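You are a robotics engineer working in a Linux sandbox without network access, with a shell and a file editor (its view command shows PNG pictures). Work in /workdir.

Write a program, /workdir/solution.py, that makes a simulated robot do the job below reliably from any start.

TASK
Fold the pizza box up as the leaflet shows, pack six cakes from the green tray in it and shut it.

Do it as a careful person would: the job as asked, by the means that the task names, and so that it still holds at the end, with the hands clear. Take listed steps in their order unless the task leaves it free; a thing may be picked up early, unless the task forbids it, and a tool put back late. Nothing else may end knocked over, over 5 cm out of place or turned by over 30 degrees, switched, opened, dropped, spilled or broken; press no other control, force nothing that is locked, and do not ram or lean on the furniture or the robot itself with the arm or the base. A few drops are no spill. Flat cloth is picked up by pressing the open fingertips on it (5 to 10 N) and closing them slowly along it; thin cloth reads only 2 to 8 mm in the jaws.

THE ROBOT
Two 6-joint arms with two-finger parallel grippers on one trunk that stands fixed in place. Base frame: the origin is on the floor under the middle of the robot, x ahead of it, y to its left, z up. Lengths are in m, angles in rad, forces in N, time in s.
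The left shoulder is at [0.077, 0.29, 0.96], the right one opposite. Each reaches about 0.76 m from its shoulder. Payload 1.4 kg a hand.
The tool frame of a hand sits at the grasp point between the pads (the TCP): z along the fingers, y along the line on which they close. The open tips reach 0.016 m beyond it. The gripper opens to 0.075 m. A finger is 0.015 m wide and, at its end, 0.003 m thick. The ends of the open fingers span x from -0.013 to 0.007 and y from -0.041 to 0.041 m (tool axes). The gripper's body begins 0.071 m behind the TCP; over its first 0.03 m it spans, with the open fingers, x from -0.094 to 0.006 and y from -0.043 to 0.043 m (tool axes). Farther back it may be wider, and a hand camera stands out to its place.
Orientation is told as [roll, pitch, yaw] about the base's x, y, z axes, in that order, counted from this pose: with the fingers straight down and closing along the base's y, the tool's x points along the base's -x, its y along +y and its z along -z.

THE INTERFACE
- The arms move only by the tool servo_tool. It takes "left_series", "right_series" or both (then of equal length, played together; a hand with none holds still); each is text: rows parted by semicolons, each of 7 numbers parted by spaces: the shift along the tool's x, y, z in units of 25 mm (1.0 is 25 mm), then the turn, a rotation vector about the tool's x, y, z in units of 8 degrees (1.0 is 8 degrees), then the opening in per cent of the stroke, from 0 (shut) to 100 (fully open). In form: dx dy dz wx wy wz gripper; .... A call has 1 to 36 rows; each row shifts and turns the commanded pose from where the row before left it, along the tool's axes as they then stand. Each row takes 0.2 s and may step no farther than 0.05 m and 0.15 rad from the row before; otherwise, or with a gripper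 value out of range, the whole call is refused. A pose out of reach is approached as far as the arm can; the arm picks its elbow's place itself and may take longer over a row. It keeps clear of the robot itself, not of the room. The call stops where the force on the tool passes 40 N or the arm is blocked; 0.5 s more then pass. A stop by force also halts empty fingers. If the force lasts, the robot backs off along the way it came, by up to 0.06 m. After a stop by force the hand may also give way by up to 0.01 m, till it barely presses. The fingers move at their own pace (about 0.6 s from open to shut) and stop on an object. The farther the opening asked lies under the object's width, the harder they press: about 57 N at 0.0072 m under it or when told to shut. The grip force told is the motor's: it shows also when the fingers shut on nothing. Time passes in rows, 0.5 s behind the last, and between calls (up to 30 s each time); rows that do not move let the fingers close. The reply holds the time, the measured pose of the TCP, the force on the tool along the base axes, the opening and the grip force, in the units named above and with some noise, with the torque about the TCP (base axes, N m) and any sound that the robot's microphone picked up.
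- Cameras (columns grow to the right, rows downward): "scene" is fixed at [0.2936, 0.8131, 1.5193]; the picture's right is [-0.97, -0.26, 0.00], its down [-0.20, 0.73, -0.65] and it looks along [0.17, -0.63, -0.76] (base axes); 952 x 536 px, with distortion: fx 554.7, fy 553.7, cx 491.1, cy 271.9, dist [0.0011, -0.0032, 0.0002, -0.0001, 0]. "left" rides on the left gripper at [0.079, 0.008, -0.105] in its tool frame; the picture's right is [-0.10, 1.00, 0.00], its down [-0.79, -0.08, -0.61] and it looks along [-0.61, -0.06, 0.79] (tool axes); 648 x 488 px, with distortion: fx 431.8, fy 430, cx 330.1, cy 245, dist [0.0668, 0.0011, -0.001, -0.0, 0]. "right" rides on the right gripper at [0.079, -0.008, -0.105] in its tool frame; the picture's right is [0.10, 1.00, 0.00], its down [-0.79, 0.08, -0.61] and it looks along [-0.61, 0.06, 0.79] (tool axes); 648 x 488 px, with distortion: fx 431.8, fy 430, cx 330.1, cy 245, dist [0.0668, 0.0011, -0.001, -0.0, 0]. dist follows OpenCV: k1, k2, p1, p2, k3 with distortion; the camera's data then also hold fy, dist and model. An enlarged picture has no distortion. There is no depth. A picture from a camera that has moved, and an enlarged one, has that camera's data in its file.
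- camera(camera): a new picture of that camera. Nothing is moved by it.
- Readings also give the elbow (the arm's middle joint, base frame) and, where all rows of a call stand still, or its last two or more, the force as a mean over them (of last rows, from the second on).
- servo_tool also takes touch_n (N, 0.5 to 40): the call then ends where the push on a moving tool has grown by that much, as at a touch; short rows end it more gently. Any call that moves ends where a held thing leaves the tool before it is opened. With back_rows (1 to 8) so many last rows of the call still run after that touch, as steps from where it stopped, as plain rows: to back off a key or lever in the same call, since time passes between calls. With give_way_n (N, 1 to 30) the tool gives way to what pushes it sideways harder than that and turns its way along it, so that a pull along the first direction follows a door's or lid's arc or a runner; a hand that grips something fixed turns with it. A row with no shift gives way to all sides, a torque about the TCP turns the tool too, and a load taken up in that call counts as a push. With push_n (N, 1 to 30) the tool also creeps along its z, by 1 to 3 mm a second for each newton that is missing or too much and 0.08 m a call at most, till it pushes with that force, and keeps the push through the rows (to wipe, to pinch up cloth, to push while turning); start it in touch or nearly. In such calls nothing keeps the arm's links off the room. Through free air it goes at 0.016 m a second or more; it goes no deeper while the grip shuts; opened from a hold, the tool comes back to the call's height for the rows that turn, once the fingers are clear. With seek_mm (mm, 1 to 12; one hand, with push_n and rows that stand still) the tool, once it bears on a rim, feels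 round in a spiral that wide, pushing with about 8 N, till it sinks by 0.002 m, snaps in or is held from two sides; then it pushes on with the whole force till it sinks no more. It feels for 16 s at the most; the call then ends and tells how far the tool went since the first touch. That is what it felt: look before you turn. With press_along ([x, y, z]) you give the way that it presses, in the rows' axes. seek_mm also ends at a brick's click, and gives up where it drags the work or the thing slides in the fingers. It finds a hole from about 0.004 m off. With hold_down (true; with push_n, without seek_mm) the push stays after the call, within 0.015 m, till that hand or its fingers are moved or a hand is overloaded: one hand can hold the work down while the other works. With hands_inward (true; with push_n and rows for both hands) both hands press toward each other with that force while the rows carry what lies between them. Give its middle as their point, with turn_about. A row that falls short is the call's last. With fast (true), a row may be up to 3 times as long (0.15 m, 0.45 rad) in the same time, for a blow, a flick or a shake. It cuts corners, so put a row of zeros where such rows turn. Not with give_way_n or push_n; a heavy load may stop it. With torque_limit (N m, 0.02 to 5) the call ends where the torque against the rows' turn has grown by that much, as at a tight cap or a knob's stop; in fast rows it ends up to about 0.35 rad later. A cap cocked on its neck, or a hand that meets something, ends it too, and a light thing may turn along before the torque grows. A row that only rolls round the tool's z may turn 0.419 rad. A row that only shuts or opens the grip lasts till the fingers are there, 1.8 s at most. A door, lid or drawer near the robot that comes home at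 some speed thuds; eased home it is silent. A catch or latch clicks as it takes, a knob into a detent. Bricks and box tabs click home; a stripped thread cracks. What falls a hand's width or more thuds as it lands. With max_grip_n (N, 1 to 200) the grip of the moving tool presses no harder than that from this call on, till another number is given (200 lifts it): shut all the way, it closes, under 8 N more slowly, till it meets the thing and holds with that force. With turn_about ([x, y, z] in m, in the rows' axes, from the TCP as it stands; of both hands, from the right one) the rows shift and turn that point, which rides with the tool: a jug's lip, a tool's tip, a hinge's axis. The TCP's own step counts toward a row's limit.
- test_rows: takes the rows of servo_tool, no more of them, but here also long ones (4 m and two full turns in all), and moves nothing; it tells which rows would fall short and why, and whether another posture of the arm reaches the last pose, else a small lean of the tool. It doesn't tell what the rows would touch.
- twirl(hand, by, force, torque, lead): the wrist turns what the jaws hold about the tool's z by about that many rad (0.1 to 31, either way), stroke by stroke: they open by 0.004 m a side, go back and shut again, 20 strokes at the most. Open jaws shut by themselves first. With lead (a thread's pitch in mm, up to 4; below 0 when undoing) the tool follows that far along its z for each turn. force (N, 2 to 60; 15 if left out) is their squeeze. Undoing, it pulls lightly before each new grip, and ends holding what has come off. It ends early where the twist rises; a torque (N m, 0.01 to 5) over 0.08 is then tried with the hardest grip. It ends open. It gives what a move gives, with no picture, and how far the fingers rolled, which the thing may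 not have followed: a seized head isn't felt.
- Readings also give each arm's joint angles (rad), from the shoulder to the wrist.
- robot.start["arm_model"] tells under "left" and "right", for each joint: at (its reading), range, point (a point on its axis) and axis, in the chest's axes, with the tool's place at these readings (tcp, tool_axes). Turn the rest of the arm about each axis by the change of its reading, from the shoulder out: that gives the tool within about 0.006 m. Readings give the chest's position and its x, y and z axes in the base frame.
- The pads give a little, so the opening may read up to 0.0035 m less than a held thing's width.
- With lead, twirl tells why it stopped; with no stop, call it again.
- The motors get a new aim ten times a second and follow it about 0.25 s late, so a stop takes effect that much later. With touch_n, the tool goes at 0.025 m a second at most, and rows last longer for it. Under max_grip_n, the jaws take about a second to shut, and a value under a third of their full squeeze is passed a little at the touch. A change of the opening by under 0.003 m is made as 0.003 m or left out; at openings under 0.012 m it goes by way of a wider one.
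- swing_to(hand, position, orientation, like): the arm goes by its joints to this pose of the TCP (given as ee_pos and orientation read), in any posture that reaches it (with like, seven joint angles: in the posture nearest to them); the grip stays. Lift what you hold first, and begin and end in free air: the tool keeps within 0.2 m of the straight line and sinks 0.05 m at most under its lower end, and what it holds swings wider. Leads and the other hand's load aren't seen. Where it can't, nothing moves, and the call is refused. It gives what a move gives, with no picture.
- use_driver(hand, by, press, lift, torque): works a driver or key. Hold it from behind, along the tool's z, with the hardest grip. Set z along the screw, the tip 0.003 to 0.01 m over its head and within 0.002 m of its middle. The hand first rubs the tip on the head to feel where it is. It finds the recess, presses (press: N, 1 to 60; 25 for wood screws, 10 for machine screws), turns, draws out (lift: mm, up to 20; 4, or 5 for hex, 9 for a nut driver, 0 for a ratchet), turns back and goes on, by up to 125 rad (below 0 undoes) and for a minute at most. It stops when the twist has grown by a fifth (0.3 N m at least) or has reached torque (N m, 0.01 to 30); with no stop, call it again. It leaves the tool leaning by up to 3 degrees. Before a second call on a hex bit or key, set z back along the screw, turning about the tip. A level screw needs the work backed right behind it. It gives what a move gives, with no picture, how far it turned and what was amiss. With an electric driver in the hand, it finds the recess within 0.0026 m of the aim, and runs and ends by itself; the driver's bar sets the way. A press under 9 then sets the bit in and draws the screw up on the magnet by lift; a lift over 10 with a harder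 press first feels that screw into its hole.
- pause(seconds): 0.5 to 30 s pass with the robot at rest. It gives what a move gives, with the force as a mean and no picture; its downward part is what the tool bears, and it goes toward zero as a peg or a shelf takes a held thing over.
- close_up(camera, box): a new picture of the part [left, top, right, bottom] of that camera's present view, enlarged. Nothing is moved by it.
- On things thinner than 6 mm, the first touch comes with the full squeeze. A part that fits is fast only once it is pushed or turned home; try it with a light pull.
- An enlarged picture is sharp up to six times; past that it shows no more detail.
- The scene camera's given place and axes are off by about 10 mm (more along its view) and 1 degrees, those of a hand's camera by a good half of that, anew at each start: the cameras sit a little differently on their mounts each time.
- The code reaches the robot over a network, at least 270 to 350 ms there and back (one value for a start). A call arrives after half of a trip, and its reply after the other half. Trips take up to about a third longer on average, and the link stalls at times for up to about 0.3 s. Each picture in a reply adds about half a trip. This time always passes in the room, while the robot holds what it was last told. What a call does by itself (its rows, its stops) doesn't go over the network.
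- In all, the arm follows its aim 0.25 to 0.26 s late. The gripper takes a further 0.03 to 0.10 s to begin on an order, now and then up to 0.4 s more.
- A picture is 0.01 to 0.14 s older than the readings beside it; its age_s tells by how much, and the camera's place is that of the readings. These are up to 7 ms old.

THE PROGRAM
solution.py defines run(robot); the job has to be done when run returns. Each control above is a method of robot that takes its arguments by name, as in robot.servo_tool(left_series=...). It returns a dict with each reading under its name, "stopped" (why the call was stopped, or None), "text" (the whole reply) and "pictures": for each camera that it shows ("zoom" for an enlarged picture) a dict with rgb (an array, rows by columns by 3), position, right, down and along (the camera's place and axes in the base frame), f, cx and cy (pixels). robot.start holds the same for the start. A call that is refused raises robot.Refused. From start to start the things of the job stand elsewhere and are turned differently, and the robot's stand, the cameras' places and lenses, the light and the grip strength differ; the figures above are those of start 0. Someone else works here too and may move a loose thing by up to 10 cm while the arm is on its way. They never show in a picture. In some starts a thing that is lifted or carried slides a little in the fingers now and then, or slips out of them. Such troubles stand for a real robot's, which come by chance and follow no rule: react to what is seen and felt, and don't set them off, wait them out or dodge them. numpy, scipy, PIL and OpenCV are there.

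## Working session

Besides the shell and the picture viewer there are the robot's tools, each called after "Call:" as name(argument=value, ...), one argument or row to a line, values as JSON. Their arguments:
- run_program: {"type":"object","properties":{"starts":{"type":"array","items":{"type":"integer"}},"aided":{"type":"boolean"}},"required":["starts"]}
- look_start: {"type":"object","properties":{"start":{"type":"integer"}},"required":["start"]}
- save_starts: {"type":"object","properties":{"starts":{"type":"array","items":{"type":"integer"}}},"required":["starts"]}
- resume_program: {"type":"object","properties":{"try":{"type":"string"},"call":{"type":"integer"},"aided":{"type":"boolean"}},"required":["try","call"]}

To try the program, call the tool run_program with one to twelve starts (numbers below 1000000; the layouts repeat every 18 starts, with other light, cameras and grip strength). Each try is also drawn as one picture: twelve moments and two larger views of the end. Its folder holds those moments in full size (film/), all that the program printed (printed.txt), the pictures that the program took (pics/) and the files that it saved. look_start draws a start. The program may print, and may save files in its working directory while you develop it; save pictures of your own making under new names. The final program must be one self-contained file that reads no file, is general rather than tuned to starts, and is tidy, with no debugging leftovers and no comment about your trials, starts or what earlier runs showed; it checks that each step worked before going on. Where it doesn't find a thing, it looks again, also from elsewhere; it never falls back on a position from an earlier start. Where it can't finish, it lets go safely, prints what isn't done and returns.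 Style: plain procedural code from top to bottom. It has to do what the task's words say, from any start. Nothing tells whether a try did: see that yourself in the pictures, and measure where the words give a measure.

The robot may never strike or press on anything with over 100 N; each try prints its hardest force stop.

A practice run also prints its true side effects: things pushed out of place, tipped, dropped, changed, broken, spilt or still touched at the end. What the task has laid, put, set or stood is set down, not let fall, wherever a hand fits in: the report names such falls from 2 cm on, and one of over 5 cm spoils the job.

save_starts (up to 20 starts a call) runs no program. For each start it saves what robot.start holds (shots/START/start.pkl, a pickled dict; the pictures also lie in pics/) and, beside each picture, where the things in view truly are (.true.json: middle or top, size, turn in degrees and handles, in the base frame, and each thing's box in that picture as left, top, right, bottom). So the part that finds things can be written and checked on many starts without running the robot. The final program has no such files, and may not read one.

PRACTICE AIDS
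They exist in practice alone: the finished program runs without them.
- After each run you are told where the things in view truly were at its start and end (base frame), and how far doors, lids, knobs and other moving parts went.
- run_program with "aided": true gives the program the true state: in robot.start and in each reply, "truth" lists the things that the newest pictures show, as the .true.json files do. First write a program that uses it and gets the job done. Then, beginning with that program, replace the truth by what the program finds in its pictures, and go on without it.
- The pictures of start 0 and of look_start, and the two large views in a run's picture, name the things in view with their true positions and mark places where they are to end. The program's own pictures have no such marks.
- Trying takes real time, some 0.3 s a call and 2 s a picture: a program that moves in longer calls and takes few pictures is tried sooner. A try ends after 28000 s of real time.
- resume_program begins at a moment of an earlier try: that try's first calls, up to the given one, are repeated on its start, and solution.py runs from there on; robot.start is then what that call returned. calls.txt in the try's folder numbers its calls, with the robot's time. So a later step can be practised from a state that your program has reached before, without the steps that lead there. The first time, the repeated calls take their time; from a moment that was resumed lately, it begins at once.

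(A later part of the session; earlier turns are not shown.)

```bash
cd /workdir && for k in 17 8 ; do echo "#### $k"; awk '/=== folding the near side try 0/{n++} n>=2{p=1} /=== folding the near front ear try 0/{p=0;n=-9} p' runs/076_start$k/dbg.txt | cut -c1-150 | grep -v '^locate'; done; for k in 0 1 13 14 9; do echo "#### $k"; awk '/=== folding the near side try 0/{n++} n>=1{p=1} /=== folding the near front ear try 0/{p=0;n=-9} p' runs/076_start$k/dbg.txt | cut -c1-130 | grep -v '^locate\|^  look\|^table\|^edge\|^dragged'; done
```

```text
#### 17
=== folding the near side try 0 t=276 call 113 real 276 cpu 29
plan 0.37 right [-0.015, -1.0, -36.0] room32/77 m0.24 | hold [55 15] lean40 m0.93 apart50 card10 F-18
  look 0.76 [179, 122] err [ 2.6 -0.3 -0. ] [ 1.6  0.5 -0.7] [ 3.4 -1.  -1.3]
table [60  0] F[-1  7] t=301 box 389,252,13/0 NS=12 FS=8 BW=0
reached 147 F15 [-37  24] F[ 8 16] t=308 box 390,252,13/0 NS=147 NFE=-26 NBE=-26
off [21 37] F[-2  0] t=312 NS=80 NFE=-11 NBE=-11
  seen [400. 251.  13.] err [10.1  0.   0.4] FS 87/8 NS 76/80 NFE 0/-11 NBE 0/-11
=== folding the near side try 1 t=328 call 131 real 319 cpu 33
AGAIN folding the near side
plan 0.37 right [-0.015, -1.0, -36.0] room38/82 m0.21 | hold [55 15] lean40 m0.93 apart50 card10 F-18
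  look 0.54 [179, 148] err [ 9.4 -0.4  0.9] [5.  1.8 0.4] [ 2.5 -1.5 -0.7]
table [23 -1] F[-1  7] t=353 box 391,251,13/0 
reached 177 F15 [-42   2] F[6 9] t=360 
off [11 36] F[ 0 -1] t=363 NS=77
  seen [402. 247.  14.] err [11.  -2.4  0.7] FS 87/8 NS 74/77 NFE 0/-11 NBE 0/-11
=== folding the near side try 2 t=379 call 149 real 366 cpu 37
AGAIN folding the near side
plan 0.37 right [-0.015, -1.0, -42.0] room43/84 m0.36 | hold [55 15] lean40 m0.93 apart53 card10 F-18
  look 0.42 [178, 136] err [10.7 -1.7  1.4] [0.5 0.1 0.1] [ 3.2 -1.3 -1.6]
TROUBLE the box is not where it was
  seen [397. 251.  13.] err [5.5 1.7 0. ] FS 87/8 NS 74/77 NFE 0/-11 NBE 0/-11
=== folding the near side try 3 t=414 call 162 real 400 cpu 41
AGAIN folding the near side
plan 0.37 right [-0.045, -1.0, -36.0] room40/127 m0.38 | hold [ 55 -10] lean33 m1.00 apart48 card8 F-18
  look 0.73 [149, 166] err [5.4 0.6 0.6] [ 4.1  2.  -0.2] [ 1.1 -1.3 -0.2]
table [26 -1] F[-1  6] t=439 
reached 177 F15 [-41   3] F[ 5 10] t=446 NS=80
off [11 37] F[-2 -1] t=450 NS=75
  seen [394. 251.  13.] err [ 3.3  2.7 -0. ] FS 87/8 NS 74/75 NFE 0/-11 NBE 0/-11
TROUBLE final folding the near side
#### 8
=== folding the near side try 0 t=238 call 94 real 258 cpu 24
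plan 0.36 right [-0.045, -1.0, -42.0] room61/31 m0.14 | hold [ 55 -35] lean30 m0.65 apart55 card15 F-18
  look 0.88 [85, 122] err [0.5 2.6 0.6] [ 1.6  0.4 -2.5] [ 1.2 -0.5 -1.1]
table [63  0] F[1 6] t=261 box 401,287,20/0 NS=12 FS=8 BW=0
reached 177 F15 [-42   2] F[ 4 10] t=268 
off [11 36] F[-3 -1] t=272 
  seen [398. 287.  20.] err [-0.7  1.1  0.4] NS 13/11
=== folding the near side try 1 t=289 call 111 real 301 cpu 29
AGAIN folding the near side
plan 0.36 right [-0.045, -1.0, -42.0] room58/33 m0.15 | hold [ 55 -35] lean30 m0.67 apart55 card15 F-18
  look 0.90 [84, 119] err [-0.8  2.4  0.5] [ 0.5  1.1 -2. ] [ 0.6 -0.7 -1. ]
table [62  1] F[-2  7] t=314 
reached 177 F15 [-43   2] F[ 5 11] t=321 
off [10 35] F[-3  0] t=324 
  seen [398. 287.  20.] err [0.1 1.  0.3] NS 13/11
=== folding the near side try 2 t=342 call 128 real 347 cpu 33
AGAIN folding the near side
plan 0.36 right [-0.045, -1.0, -42.0] room58/53 m0.15 | hold [ 55 -10] lean30 m0.70 apart71 card15 F-18
  look 0.86 [76, 119] err [0.  2.6 0.5] [ 0.3  0.6 -1.9] [ 0.8 -0.8 -1. ]
table [62  0] F[1 6] t=366 box 400,287,20/0 
reached 19 F15 [42 17] F[14 20] t=373 box 401,287,20/0 NS=27
off [59  5] F[-2  0] t=377 NS=15 FW=1
  seen [399. 287.  20.] err [0.4 1.4 0.4] NS 15/15
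=== folding the near side try 3 t=394 call 145 real 396 cpu 38
AGAIN folding the near side
plan 0.35 right [-0.045, -1.0, -42.0] room59/84 m0.14 | hold [ 55 -10] lean33 m0.99 apart72 card13 F-18
  look 0.90 [92, 121] err [-0.6  3.4  0.6] [ 0.5  0.4 -1.9] [-0.1 -0.5 -0.8]
table [63  1] F[0 7] t=418 
dwell [-34  25] F[ 4 12] t=426 NS=146 NFE=-26 NBE=-26
reached 146 F15 [-35  24] F[ 5 13] t=427 NFE=-33 NS=148 NBE=-33
off [24 38] F[-3 -1] t=430 NFE=-18 NS=84 NBE=-18
  seen [400. 287.  20.] err [1.5 1.4 0.4] NS 86/84 NFE 0/-18 NBE 0/-18
=== folding the far side try 0 t=447 call 163 real 455 cpu 42
plan 0.32 left [-0.015, 1.0, -6.0] room21/83 m0.27 | hold [-55 -60] lean28 m0.36 apart38 card6 F-11
  look 0.84 [83, 178] err [1.  2.2 0.6] [0.3 1.  0.3] [ 1.1 -0.2 -1.3]
table [60 -1] F[0 7] t=471 
dwell [-35  25] F[ 6 10] t=478 box 399,289,22/0 FS=143 FFE=-19 FBE=-19
dwell [-36  25] F[ 7 10] t=480 FFE=-22 FBE=-22
dwell [-36  25] F[ 6 10] t=481 FFE=-23 FBE=-23
dwell [-36  25] F[ 6 10] t=483 FS=145
reached 146 F15 [-36  25] F[6 9] t=484 FFE=-26 FBE=-26
off [22 43] F[-4  1] t=487 FS=86 FFE=-11 FBE=-11
  seen [398. 290.  22.] err [1.8 1.2 0.1] FS 80/86 FFE 0/-11 NFE 0/-18 FBE 0/-11 NBE 0/-18
=== bring [390. 284.  17.] 0.069 -> 0.032 try 0 t=506 call 184 real 523 cpu 46
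plan 0.67 left [0.0] room117/91 m0.44 | hold [ -40 -110] lean28 m0.24 apart169 card21 F-13
  look 0.92 [90, 223] err [1.  1.6 0.1] [ 1.4 -1.1  0.4] [ 0.8  2.  -0.7]
dragged to [390. 284.  17.] t=534 box 399,290,22/0  | [ 19 158   2] d[-6  4 -1] r[0 2 0] F[-3  3 10] g0 | [ -54 -109    4] d[7 1 1] r[ 1 -2 -1] F[5 1 
dragged to [390. 284.  17.] t=535 box 399,288,21/0  | [ 20 156   2] d[-5  2 -1] r[1 3 0] F[-3  3 10] g0 | [ -58 -109    4] d[2 0 1] r[ 1 -2 -1] F[4 1 
  seen [398. 289.  21.] err [1.8 1.8 0.3] FS 80/86 FFE 0/-11 NFE 0/-18 FBE 0/-11 NBE 0/-18
=== bring [390. 284.  17.] 0.058 -> 0.032 try 0 t=552 call 202 real 559 cpu 49
plan 0.67 left [0.0] room83/89 m0.73 | hold [ -40 -110] lean28 m0.25 apart226 card21 F-13
  look 0.95 [103, 215] err [0.4 1.1 0.4] [ 0.4 -0.3  0.8] [ 2.1  0.4 -0.5]
dragged to [390. 284.  17.] t=576  | [ 21 158   2] d[-4  2 -1] r[0 1 0] F[-2  2  7] g0 | [ -49 -108    5] d[ 9 -1  2] r[ 0 -2  0] F[4 2 4] g0
dragged to [390. 284.  17.] t=577 box 398,288,21/0  | [ 21 157   2] d[-4  1 -1] r[0 2 0] F[-2  2  8] g0 | [ -56 -108    5] d[ 2 -1  2] r[ 0 -2 -1] F[6
  seen [397. 288.  21.] err [ 2.   1.1 -0.1] FS 80/86 FFE 0/-11 NFE 0/-18 FBE 0/-11 NBE 0/-18
=== bring [390. 284.  17.] 0.055 -> 0.032 try 0 t=593 call 220 real 600 cpu 51
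plan 0.67 left [0.0] room53/132 m0.82 | hold [ -40 -110] lean28 m0.27 apart189 card21 F-13
  look 0.86 [83, 261] err [ 0.2 -0.1 -0.2] [ 0.9 -0.1 -0.2] [-0.2 -0.   1.3]
dragged to [390. 284.  17.] t=617  | [-40 160   2] d[-4 -1 -1] r[0 1 0] F[-2 -1  8] g0 | [ -44 -108    6] d[11  0  3] r[ 1 -3 -1] F[5 2 5] g0
dragged to [390. 284.  17.] t=618 box 397,287,20/0  | [-39 161   2] d[-4 -1 -1] r[0 2 0] F[-2 -1  7] g0 | [ -54 -108    6] d[1 0 3] r[ 0 -3 -1] F[4 0 
  seen [396. 287.  20.] err [1.6 0.9 0.4] FS 80/85 FFE 0/-11 NFE 0/-18 FBE 0/-11 NBE 0/-18
#### 0
=== folding the near side try 0 t=227 call 95 real 253 cpu 32
plan 0.42 left [-0.015, 1.0, 0.0, -1.0] room135/29 m0.30 | hold [-119  -60] lean15 m0.32 apart69 card22 F-18
carried [215 134] F[8 0] t=261 box 384,209,1/31 FS=5 NS=30 FW=3
broken r254
  >> right hand out of reach, approached as far as the arm can: row 9 (row 9: the arm would meet the other arm; short by 0.006 m a
  >> right hand out of reach, approached as far as the arm can: row 1 (row 1: the arm would meet the other arm; short by 0.012 m a
  seen [383. 219.   1.] err [ 1.5 -0.7  0.1] NS 9/8
=== folding the far side try 0 t=282 call 114 real 300 cpu 36
plan 0.34 right [-0.045, -1.0, -24.0, -1.0] room14/152 m0.27 | hold [119 -10] lean15 m0.47 apart53 card16 F-18
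  >> right hand out of reach, approached as far as the arm can: row 21 (row 21: the arm would meet the other arm; short by 0.005 m
  >> right hand out of reach, approached as far as the arm can: row 1 (row 1: the arm would meet the other arm; short by 0.039 m a
carried [216 116] F[5 1] t=317 box 408,210,1/25 FS=25 NS=24 BW=7
  >> right hand out of reach, approached as far as the arm can: row 1 (row 1: the arm would meet the other arm; short by 0.031 m a
broken r246
  seen [398. 224.   1.] err [ 3.4 -0.3  0.6] FS 5/6
=== folding the far side try 1 t=336 call 135 real 346 cpu 40
AGAIN folding the far side
plan 0.39 right [-0.015, -1.0, -36.0, -1.0] room28/148 m0.37 | hold [119  15] lean15 m0.46 apart61 card14 F-18
carried [208 130] F[6 0] t=369 box 426,213,0/30 FS=30 NS=21 BW=9
broken r245
  seen [398. 224.   1.] err [3.5 0.5 0.8] FS 7/8
=== folding the near side try 0 t=389 call 154 real 396 cpu 44
plan 0.39 right [-0.045, -1.0, -30.0] room29/151 m0.49 | hold [ 55 -10] lean30 m0.61 apart58 card15 F-18
dwell [-40  28] F[ 5 13] t=422 NS=147
dwell [-41  26] F[ 3 12] t=423 NS=150
reached 155 F15 [-44  20] F[1 9] t=424 NS=158
off [15 37] F[-2 -1] t=428 NS=89
  seen [402. 222.   1.] err [ 7.8 -0.7  1. ] NS 89/89 NFE 0/-34 NBE 0/-34
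=== folding the far side try 0 t=444 call 174 real 464 cpu 49
plan 0.34 left [-0.015, 1.0, -12.0] room121/102 m0.30 | hold [-55 -60] lean31 m0.75 apart37 card10 F-12
reached 147 F15 [-38  24] F[ 6 11] t=474 box 410,215,1/0 FS=145 FFE=-22 FBE=-22
off [20 42] F[-5  0] t=477 FS=79 FFE=-9 FBE=-9
  seen [404. 225.   2.] err [ 9.2 -1.1  0.9] FS 78/79 FFE 0/-9 NFE 0/-34 FBE 0/-9 NBE 0/-34
=== bring [390. 222.  14.] 0.068 -> 0.010 try 0 t=494 call 191 real 519 cpu 53
plan 0.61 left [0.0] room98/63 m0.65 | hold [-40 -20] lean28 m0.24 apart98 card21 F-12
  seen [390. 222.   7.] err [ 8.7 -1.6  0.7] FFE 0/-9 NFE 0/-34 FBE 0/-9 NBE 0/-34
=== bring [390. 222.  14.] 0.033 -> 0.010 try 0 t=534 call 209 real 556 cpu 56
plan 0.64 left [0.0] room45/84 m0.76 | hold [-40 -20] lean21 m0.27 apart67 card15 F-13
  seen [389. 223.   8.] err [ 8.9 -0.3  0.8] FFE 0/-9 NFE 0/-34 FBE 0/-9 NBE 0/-34
#### 1
=== folding the near side try 0 t=176 call 76 real 192 cpu 20
plan 0.40 left [-0.015, 1.0, -24.0, -1.0] room117/86 m0.21 | hold [-119  -60] lean15 m0.27 apart69 card22 F-18
carried [214 137] F[8 1] t=207 box 451,215,19/32 FS=3 NS=31 FW=2
broken r254
  seen [459. 226.  20.] err [-0.3  1.2  0.7] NS 10/9
=== folding the far side try 0 t=227 call 94 real 236 cpu 25
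plan 0.28 right [-0.045, -1.0, -36.0, -1.0] room113/120 m0.09 | hold [119 -10] lean21 m0.33 apart66 card21 F-18
  >> left hand out of reach, approached as far as the arm can: row 4 (row 4: the arm would meet the other arm; short by 0.018 m an
carried [209 131] F[9 0] t=255 box 477,224,19/28 FS=28 NS=23 BW=8
broken r246
  seen [461. 226.  20.] err [2.3 0.7 0.8] FS 6/7
=== folding the near side try 0 t=274 call 113 real 276 cpu 28
plan 0.31 right [-0.045, -1.0, -42.0] room120/175 m0.19 | hold [ 55 -10] lean21 m0.72 apart52 card18 F-18
reached 22 F15 [41 19] F[12 19] t=301 box 467,220,20/0 NS=27
off [57  7] F[-3  0] t=305 box 469,220,20/0 NS=14
  seen [461. 226.  20.] err [0.4 0.8 0.3] NS 14/13
=== folding the near side try 1 t=321 call 130 real 317 cpu 32
AGAIN folding the near side
plan 0.31 right [-0.045, -1.0, -42.0] room121/134 m0.18 | hold [ 55 -10] lean15 m0.24 apart48 card19 F-18
dwell [-37  29] F[ 5 14] t=351 NS=146 NFE=-26 FW=0
dwell [-38  27] F[ 5 13] t=353 NFE=-34 NS=148
reached 150 F15 [-40  23] F[ 4 11] t=354 NFE=-56 NS=155
off [19 38] F[-4  0] t=357 NFE=-34 NS=88
  seen [461. 226.  20.] err [-0.2  1.   0.4] NS 92/88 NFE 0/-34 NBE 0/-34
=== folding the far side try 0 t=374 call 149 real 365 cpu 36
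plan 0.37 left [-0.015, 1.0, -24.0] room119/140 m0.22 | hold [-55 -60] lean31 m0.30 apart79 card11 F-13
reached 146 F14 [-34  23] F[ 6 11] t=404 box 465,222,22/0 FS=143 FFE=-18 FBE=-18
off [24 44] F[0 1] t=406 FS=78 FFE=-6 FBE=-6
  seen [458. 229.  22.] err [0.2 0.3 0.1] FS 75/78 FFE 0/-6 NFE 0/-34 FBE 0/-6 NBE 0/-34
=== folding the far side try 1 t=423 call 166 real 419 cpu 40
AGAIN folding the far side
plan 0.36 left [-0.015, 1.0, -24.0] room124/139 m0.19 | hold [-55 -60] lean31 m0.30 apart81 card10 F-13
reached 151 F14 [-37  20] F[ 6 10] t=452 FS=146 FFE=-28 FBE=-27
off [18 44] F[-4  1] t=455 FS=84 FFE=-11 FBE=-11
  seen [458. 229.  23.] err [-0.5  0.   0.5] FS 78/84 FFE 0/-11 NFE 0/-34 FBE 0/-11 NBE 0/-34
=== bring [390. 220.  14.] 0.087 -> 0.010 try 0 t=471 call 183 real 472 cpu 44
plan 0.59 left [0.0] room135/100 m0.42 | hold [-40 -20] lean28 m0.16 apart123 card15 F-11
  seen [406. 224.  19.] err [0.1 0.2 0.9] FS 78/83 FFE 0/-11 NFE 0/-34 FBE 0/-11 NBE 0/-34
#### 13
=== folding the near side try 0 t=232 call 98 real 256 cpu 28
plan 0.42 left [-0.015, 1.0, 0.0, -1.0] room208/32 m0.26 | hold [-119  -60] lean15 m0.37 apart65 card22 F-18
carried [215 136] F[7 2] t=264 box 373,218,7/31 FS=5 NS=31 FW=4 BW=8
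broken r255
  seen [383. 219.   7.] err [ 2.   1.6 -0.1] NS 10/8
=== folding the far side try 0 t=285 call 116 real 301 cpu 32
plan 0.39 right [-0.045, -1.0, -24.0, -1.0] room17/220 m0.30 | hold [119 -10] lean15 m0.51 apart52 card16 F-18
carried [208 130] F[6 0] t=319 box 401,222,8/29 FS=29 NS=23 BW=8
broken r245
  seen [386. 218.   7.] err [ 4.8  1.4 -0.8] FS 7/8
=== folding the near side try 0 t=338 call 135 real 347 cpu 35
plan 0.39 right [-0.045, -1.0, -24.0] room20/180 m0.40 | hold [ 55 -10] lean30 m0.64 apart55 card15 F-18
dwell [-37  26] F[ 5 13] t=372 NS=146 NFE=-25
dwell [-37  25] F[ 4 12] t=373 NS=148 NFE=-32
reached 149 F15 [-39  23] F[ 4 12] t=375 NS=151 NFE=-42
off [20 38] F[-3 -1] t=378 NS=87 NFE=-24 NBE=-24
  seen [386. 217.   7.] err [ 5.1  0.3 -0.7] NS 89/87 NFE 0/-24 NBE 0/-24
=== folding the far side try 0 t=393 call 155 real 399 cpu 40
plan 0.35 left [-0.015, 1.0, -12.0] room161/52 m0.32 | hold [-55 -60] lean28 m0.34 apart50 card8 F-11
reached 146 F15 [-36  24] F[ 6 12] t=424 box 385,221,9/0 FS=145 FFE=-22 FBE=-22
off [21 42] F[-2  0] t=427 FS=79 FFE=-8 FBE=-8
  seen [387. 220.   9.] err [7.2 1.6 0.1] FS 74/79 FFE 0/-8 NFE 0/-24 FBE 0/-8 NBE 0/-24
=== folding the far side try 1 t=446 call 172 real 460 cpu 45
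AGAIN folding the far side
plan 0.35 left [-0.015, 1.0, -12.0] room158/54 m0.31 | hold [-55 -60] lean28 m0.34 apart52 card7 F-11
reached 150 F15 [-40  23] F[ 6 13] t=476 FS=147 FFE=-29 FBE=-29
off [17 41] F[-2  2] t=479 box 386,223,9/0 FS=84 FFE=-12 FBE=-12
  seen [392. 221.   9.] err [13.1  0.8  0.3] FS 79/84 FFE 0/-12 NFE 0/-24 FBE 0/-12 NBE 0/-24
#### 14
=== folding the near side try 0 t=220 call 91 real 237 cpu 32
plan 0.40 left [-0.015, 1.0, 0.0, -1.0] room38/36 m0.33 | hold [-119  -60] lean31 m0.27 apart75 card18 F-13
carried [215 137] F[7 2] t=252 box 371,302,2/31 FS=5 NS=30 FW=2
broken r255
  seen [383. 310.   3.] err [3.1 0.5 0.3] NS 10/8
=== folding the far side try 0 t=281 call 110 real 284 cpu 35
plan 0.33 right [-0.045, -1.0, -36.0, -1.0] room16/93 m0.10 | hold [119 -10] lean21 m0.47 apart53 card14 F-18
carried [210 127] F[7 0] t=314 box 398,304,3/28 FS=28 NS=24 BW=8
broken r246
  seen [384. 308.   3.] err [ 2.  -0.   0.4] FS 6/7
=== folding the near side try 0 t=332 call 129 real 327 cpu 39
plan 0.37 right [-0.045, -1.0, -42.0] room18/88 m0.36 | hold [ 55 -10] lean15 m0.34 apart48 card18 F-18
dwell [-36  26] F[ 4 11] t=366 NS=143 NFE=-18 FW=0
dwell [-37  26] F[ 4 11] t=367 NFE=-21
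dwell [-37  25] F[ 3 10] t=368 NS=145 NFE=-23
reached 146 F12 [-37  24] F[4 9] t=370 NFE=-25
off [22 38] F[-2  0] t=373 NFE=-10 NS=84
  seen [384. 307.   3.] err [ 2.4 -0.5  0.4] NS 87/84 NFE 0/-10 NBE 0/-10
=== folding the far side try 0 t=390 call 150 real 381 cpu 43
plan 0.34 left [0.015, 1.0, -6.0] room51/47 m0.35 | hold [-55 -60] lean28 m0.36 apart59 card13 F-10
reached 150 F15 [-39  23] F[ 5 11] t=420 box 378,308,8/0 FS=142 FBE=-16
off [18 40] F[-4  0] t=422 FS=77 FBE=-3
  seen [375. 314.   8.] err [ 2.  -0.3  0.4] FS 73/77 NFE 0/-10 NBE 0/-10
=== folding the far side try 1 t=439 call 167 real 435 cpu 47
AGAIN folding the far side
plan 0.34 left [0.015, 1.0, -6.0] room70/43 m0.41 | hold [-55 -60] lean28 m0.36 apart64 card10 F-10
dwell [-38  26] F[ 5 12] t=468 box 378,310,8/0 FS=147 FBE=-28
dwell [-39  25] F[ 6 11] t=470 
dwell [-39  25] F[ 6 11] t=471 FBE=-30
dwell [-39  25] F[ 7 10] t=473 FS=148 FBE=-32
reached 147 F15 [-39  25] F[ 6 10] t=474 FBE=-36
off [20 42] F[-3  1] t=477 FS=88 FBE=-17 FFE=-17
  seen [373. 315.   9.] err [0.6 0.4 1. ] FS 85/88 FFE 0/-17 NFE 0/-10 FBE 0/-17 NBE 0/-10
=== bring [390. 220.  14.] 0.085 -> 0.009 try 0 t=494 call 188 real 492 cpu 51
plan 0.67 left [0.0] room94/42 m0.67 | hold [ -40 -110] lean21 m0.28 apart121 card19 F-13
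  seen [387. 238.  13.] err [ 0.7  2.3 -0.1] FFE 0/-17 NFE 0/-10 FBE 0/-17 NBE 0/-10
#### 9
=== folding the near side try 0 t=216 call 92 real 233 cpu 30
plan 0.42 left [-0.015, 1.0, 0.0, -1.0] room150/46 m0.29 | hold [-119  -35] lean21 m0.48 apart56 card22 F-18
carried [215 136] F[6 2] t=246 box 383,207,4/31 FS=5 NS=31 FW=3
broken r255
  seen [394. 212.   5.] err [ 0.1 -0.2  0.8] NS 10/9
=== folding the far side try 0 t=267 call 110 real 277 cpu 34
plan 0.36 right [-0.045, -1.0, -24.0, -1.0] room27/173 m0.27 | hold [119 -10] lean15 m0.53 apart58 card16 F-18
carried [207 132] F[8 0] t=300 box 411,209,5/30 FS=29 NS=23 BW=8
broken r246
  seen [396. 210.   5.] err [ 1.7 -2.3  1.2] FS 7/8
=== folding the near side try 0 t=320 call 129 real 321 cpu 38
plan 0.36 right [-0.045, -1.0, -24.0] room28/179 m0.37 | hold [ 55 -10] lean30 m0.65 apart51 card15 F-18
dwell [-33  25] F[ 7 13] t=352 NS=146 NFE=-24
reached 146 F15 [-34  23] F[ 6 12] t=354 NS=148 NFE=-30
off [23 39] F[-3  0] t=357 NS=83 NFE=-13
  seen [400. 210.   5.] err [ 5.9 -1.5  1. ] NS 82/83 NFE 0/-13 NBE 0/-13
=== folding the far side try 0 t=372 call 148 real 369 cpu 43
plan 0.34 left [-0.015, 1.0, -12.0] room152/65 m0.36 | hold [-55 -60] lean28 m0.43 apart36 card11 F-12
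reached 147 F15 [-37  24] F[ 4 12] t=403 box 395,210,6/0 FS=145 FFE=-22 FBE=-22
off [22 42] F[-4  0] t=406 FS=79 FFE=-8 FBE=-8
  seen [396. 215.   6.] err [ 3.3 -0.1  0.5] FS 77/79 FFE 0/-8 NFE 0/-13 FBE 0/-8 NBE 0/-13
=== bring [390. 220.  14.] 0.036 -> 0.009 try 0 t=424 call 165 real 425 cpu 47
plan 0.63 left [0.0] room45/76 m0.74 | hold [-40 -20] lean15 m0.23 apart83 card17 F-14
  seen [397. 215.   8.] err [ 6.7 -1.   1.2] FFE 0/-8 NFE 0/-13 FBE 0/-8 NBE 0/-13
=== bring [390. 220.  14.] 0.033 -> 0.009 try 0 t=465 call 183 real 473 cpu 50
plan 0.65 left [0.0] room82/92 m0.45 | hold [-40 -20] lean21 m0.25 apart78 card19 F-14
  seen [398. 215.   8.] err [ 7.4 -2.1  1.2] FFE 0/-8 NFE 0/-13 FBE 0/-8 NBE 0/-13
=== bring [390. 220.  14.] 0.034 -> 0.009 try 0 t=508 call 200 real 508 cpu 54
plan 0.64 left [0.0] room81/64 m0.45 | hold [-40 -20] lean28 m0.32 apart83 card21 F-13
  seen [397. 215.   9.] err [ 7.3 -1.8  0.9] FFE 0/-8 NFE 0/-13 FBE 0/-8 NBE 0/-13
```

```bash
cd /workdir && cat dev/ov.py dev/rl.py; ls runs/076_start3/pics | head -8; ls runs/076_start3; du -sh runs; df -h /workdir | tail -1
```

```text
"""offline helpers: pictures of a run with the logged state"""
import sys,pickle,glob,json
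exec(open('/workdir/solution.py').read())
def pictures(run):
    run=sorted(glob.glob('/workdir/runs/%s*'%run))[0]; D=pickle.load(open(run+'/log.pkl','rb'))
    F=[f for f in sorted(glob.glob(run+'/pics/*.png'),key=lambda f:int(f.split('/')[-1].split('_')[0])) if not f.split('/')[-1].startswith('000')]
    F=F[-len(D['PICS']):]; out=[]
    for f,(name,r,St,Xs) in zip(F,D['PICS']):
        c={k:np.array(v) if isinstance(v,list) else v for k,v in json.load(open(f.replace('.png','.json'))).items()}; c['rgb']=cv2.imread(f)[:,:,::-1].copy()
        out.append((name,dict(r,pictures={name:c}),St,Xs,f))
    return out
def overlay(view,label='',W=500,fit=True):
    im=np.ascontiguousarray(view['rgb'][:,:,::-1]).copy(); im=np.clip(im*np.clip(130/np.median(im),0.8,2.5),0,255).astype(np.uint8); im[view['open']==0]=im[view['open']==0]*0.75
    _,_,px,n,fl=visible_rim(view)
    s=edge_strength(view,px,n,fl,np.arange(-2,2.1,1)).max(1) if len(px) else []
    for p,k in zip(px,s):
        if abs(p).max()<3000: cv2.circle(im,(int(p[0]*8),int(p[1]*8)),12,(0,255,0) if k>0.28 else (0,0,255),-1,cv2.LINE_AA,3)
    im=cv2.resize(im,(W,W*im.shape[0]//im.shape[1]),interpolation=cv2.INTER_AREA); cv2.putText(im,label,(5,18),0,.55,(255,255,0),2); return im
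def sheet(I,cols=3):
    H=max(i.shape[0] for i in I); I=[cv2.copyMakeBorder(i,0,H-i.shape[0],0,0,0) for i in I]
    while len(I)%cols: I.append(I[0]*0)
    cv2.imwrite('/tmp/a.png',np.vstack([np.hstack(I[k:k+cols]) for k in range(0,len(I),cols)]))

def true_state(P):
    """per picture: true box pose and hinge angles (last known)"""
    A={}; b=None; out=[]
    for name,r,St,Xs,f in P:
        S['reply']=r; T=truth(); fresh={n:float(t['now']) for n,t in T.items() if n in X and 'now' in t}; A.update(fresh)
        if 'pizza box' in T: b=np.array([*T['pizza box']['centre'][:2],(np.radians(T['pizza box']['yaw'])+1.57)%np.pi-1.57])
        out.append((b,dict(A),fresh))
    return out
"""exec after solution.py: load(run) -> LOG, PICS; at(run, text) restores the state of that stage"""
import pickle,numpy as np
def load(run):
    D=pickle.load(open(f'/workdir/runs/{run}/log.pkl','rb')); S['clear']=D['clear'].astype(np.float32); return D['LOG'],D['PICS']
def restore(entry):
    St,Xs=copy.deepcopy(entry[-2:]); S.update(St); X.update(Xs)
000_left.json
000_left.png
000_right.json
000_right.png
000_scene.json
000_scene.png
003_left.json
003_left.png
calls.txt
dbg.txt
film
film.png
log.pkl
pics
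printed.txt
solution.py
1.4G	runs
/dev/vda        252G  3.1G   79G   4% /
```

```bash
cd /workdir; wc -l dev/*.py; cat dev/mk.sh; cat dev/card.py
```

```text
   212 dev/act.py
    97 dev/card.py
   113 dev/dbg.py
     5 dev/e16.py
     6 dev/e17.py
    14 dev/e18.py
     7 dev/e19.py
     6 dev/e20.py
    27 dev/e21.py
     5 dev/e22.py
    11 dev/e23.py
     8 dev/e24.py
     6 dev/e25.py
     6 dev/e26.py
     7 dev/e27.py
     7 dev/e28.py
    15 dev/e29.py
     8 dev/e30.py
    23 dev/e31.py
    10 dev/e32.py
     8 dev/e33.py
     6 dev/e34.py
    16 dev/e35.py
    23 dev/e36.py
     4 dev/ed.py
    18 dev/flapgeo.py
    15 dev/full.py
    17 dev/geo.py
    65 dev/kin.py
    13 dev/lay.py
     6 dev/lg.py
   101 dev/main.py
    50 dev/mock.py
   163 dev/mot.py
    33 dev/old_pinch.py
    25 dev/old_wall.py
    31 dev/ov.py
    12 dev/plan.py
     6 dev/rl.py
    33 dev/scan.py
   276 dev/see.py
    70 dev/see2.py
    14 dev/sheet.py
   768 dev/two.py
   538 dev/two_v1.py
    19 dev/util.py
  2923 total
#!/bin/bash
cd /workdir; cat dev/kin.py dev/card.py dev/see.py dev/see2.py dev/mot.py dev/act.py dev/dbg.py dev/two.py dev/main.py dev/$1 > solution.py; python3 -m py_compile solution.py


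TABLE = 0.74
HALF_CARD = 0.0015


def blank():
    """Panels of the flat blank as name: (parent, outline in m). An outline starts with its hinge and runs anticlockwise.
    The box frame has u across the blank, v from the front wall to the lid and z up."""
    panels = {
        'base': (None, [(-101.5, -81.5), (101.5, -81.5), (101.5, 81.5), (-101.5, 81.5)]),
        'front wall': ('base', [(101.5, -81.5), (-101.5, -81.5), (-101.5, -132.5), (101.5, -132.5)]),
        'wall top': ('front wall', [(97.3, -132.5), (-97.3, -132.5), (-97.1, -139.5), (97.1, -139.5)]),
        'inner wall': ('wall top', [(97.1, -139.5), (-97.1, -139.5), (-95.1, -188), (-73, -188), (-71.4, -191), (-39.8, -191), (-38, -188),
                                    (38, -188), (39.8, -191), (71.4, -191), (73, -188), (95.1, -188)]),
        'back wall': ('base', [(-101.5, 81.5), (101.5, 81.5), (101.5, 132.5), (-101.5, 132.5)]),
        'lid': ('back wall', [(-97.5, 132.5), (97.5, 132.5), (97.5, 285.8), (-97.5, 285.8)]),
        'lid flap': ('lid', [(-92, 285.8), (92, 285.8), (80.7, 328.8), (-80.7, 328.8)])}
    for name, parent, outline in [
            ('side', 'base', [(101.5, 78.3), (101.5, -78.3), (152.4, -78.3), (152.4, 78.3)]),
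            ('front ear', 'side', [(150.6, -78.3), (104.8, -78.3), (104.8, -136.5), (140, -136.5), (150.6, -117)]),
            ('back ear', 'side', [(104.8, 78.3), (150.6, 78.3), (150.6, 117), (140, 136.5), (104.8, 136.5)]),
            ('wing', 'lid', [(97.5, 279), (97.5, 137.8), (104.7, 139), (113, 144), (124, 156), (140.6, 186), (140.6, 262)])]:
        mirrored = [(-u, v) for u, v in outline[1::-1] + outline[:1:-1]]
        for where, points in (('far ', outline), ('near ', mirrored)):
            panels[where + name] = (where + parent if parent == 'side' else parent, points)
    return {name: (parent, np.array([(u / 1000, v / 1000, HALF_CARD) for u, v in points])) for name, (parent, points) in panels.items()}


PANELS = blank()


def inside(outline, points):
    hull = outline if len(outline) < 12 else outline[[0, 1, 2, -1]]
    edges = np.roll(hull, -1, 0) - hull
    d = points[:, None] - hull
    return (edges[:, 0] * d[..., 1] - edges[:, 1] * d[..., 0] > 0).all(1)


def rims():
    """Points along the panels' outlines, the direction into the card at each, its panel and, on a crease, the panel that hinges there."""
    slots = [np.array([(u, -0.0735, HALF_CARD), (u + 0.0365, -0.0735, HALF_CARD), (u + 0.0365, -0.0785, HALF_CARD), (u, -0.0785, HALF_CARD)])
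             for u in (-0.074, 0.0375)]
    points = []
    for k, outline in [*enumerate(OUTLINES), *((0, slot) for slot in slots)]:
        for a, b in zip(outline, np.roll(outline, -1, 0)):
            n, inward = int(np.linalg.norm(b - a) / 0.005), np.cross(UP, unit(b - a))
            for p in (a + (b - a) * (i + 0.5) / n for i in range(n)):
                hinges = [max(k, j) for j, other in enumerate(OUTLINES) if j != k and inside(other, (p - 0.001 * inward)[None])[0]]
                points.append((p, inward, k, max(hinges, default=0)))
    return [np.array(column) for column in zip(*points)]


NAMES, OUTLINES = list(PANELS), [outline for _, outline in PANELS.values()]
BOUNDS = [np.array([end(outline, 0) for outline in OUTLINES]) for end in (np.min, np.max)]
RIM, RIM_INWARD, RIM_PANEL, RIM_HINGE = rims()

# What is estimated from pictures: the box's place (x, y, turn), its hinge angles (degrees), each arm's errors
# (joint offsets, shift of its base, its camera's seat) and the wobble of one view.
X = {'box': np.zeros(3), 'left': np.zeros(15), 'right': np.zeros(15), 'wobble': np.zeros(6), **{name: np.zeros(1) for name in NAMES[1:]}}


def angle_of(name):
    return X[name][0]


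def believe(name, angle):
    X[name] = np.array([angle], float)


def box_frame():
    return np.array([*X['box'][:2], TABLE]), turned(UP * X['box'][2])


def on_box(u, v, z=0.0):
    origin, B = box_frame()
    return origin + B @ [u, v, z]


def panel_frames(angles={}):
    """Turn and shift that take each panel from the flat blank to where it is, or would be with these hinge angles."""
    frames = {'base': box_frame()[::-1]}
    for name in NAMES[1:]:
        parent, outline = PANELS[name]
        A, a = frames[parent]
        R = rot(outline[1] - outline[0], angles.get(name, angle_of(name)))
        frames[name] = A @ R, a + A @ (outline[0] - R @ outline[0])
    return [np.array(column) for column in zip(*frames.values())]


def lineage(name):
    return [name] + lineage(PANELS[name][0]) if name else []


def placed(points, panels, frames=None):
    turns, shifts = frames or panel_frames()
    return np.einsum('nij,nj->ni', turns[panels], points) + shifts[panels]
```

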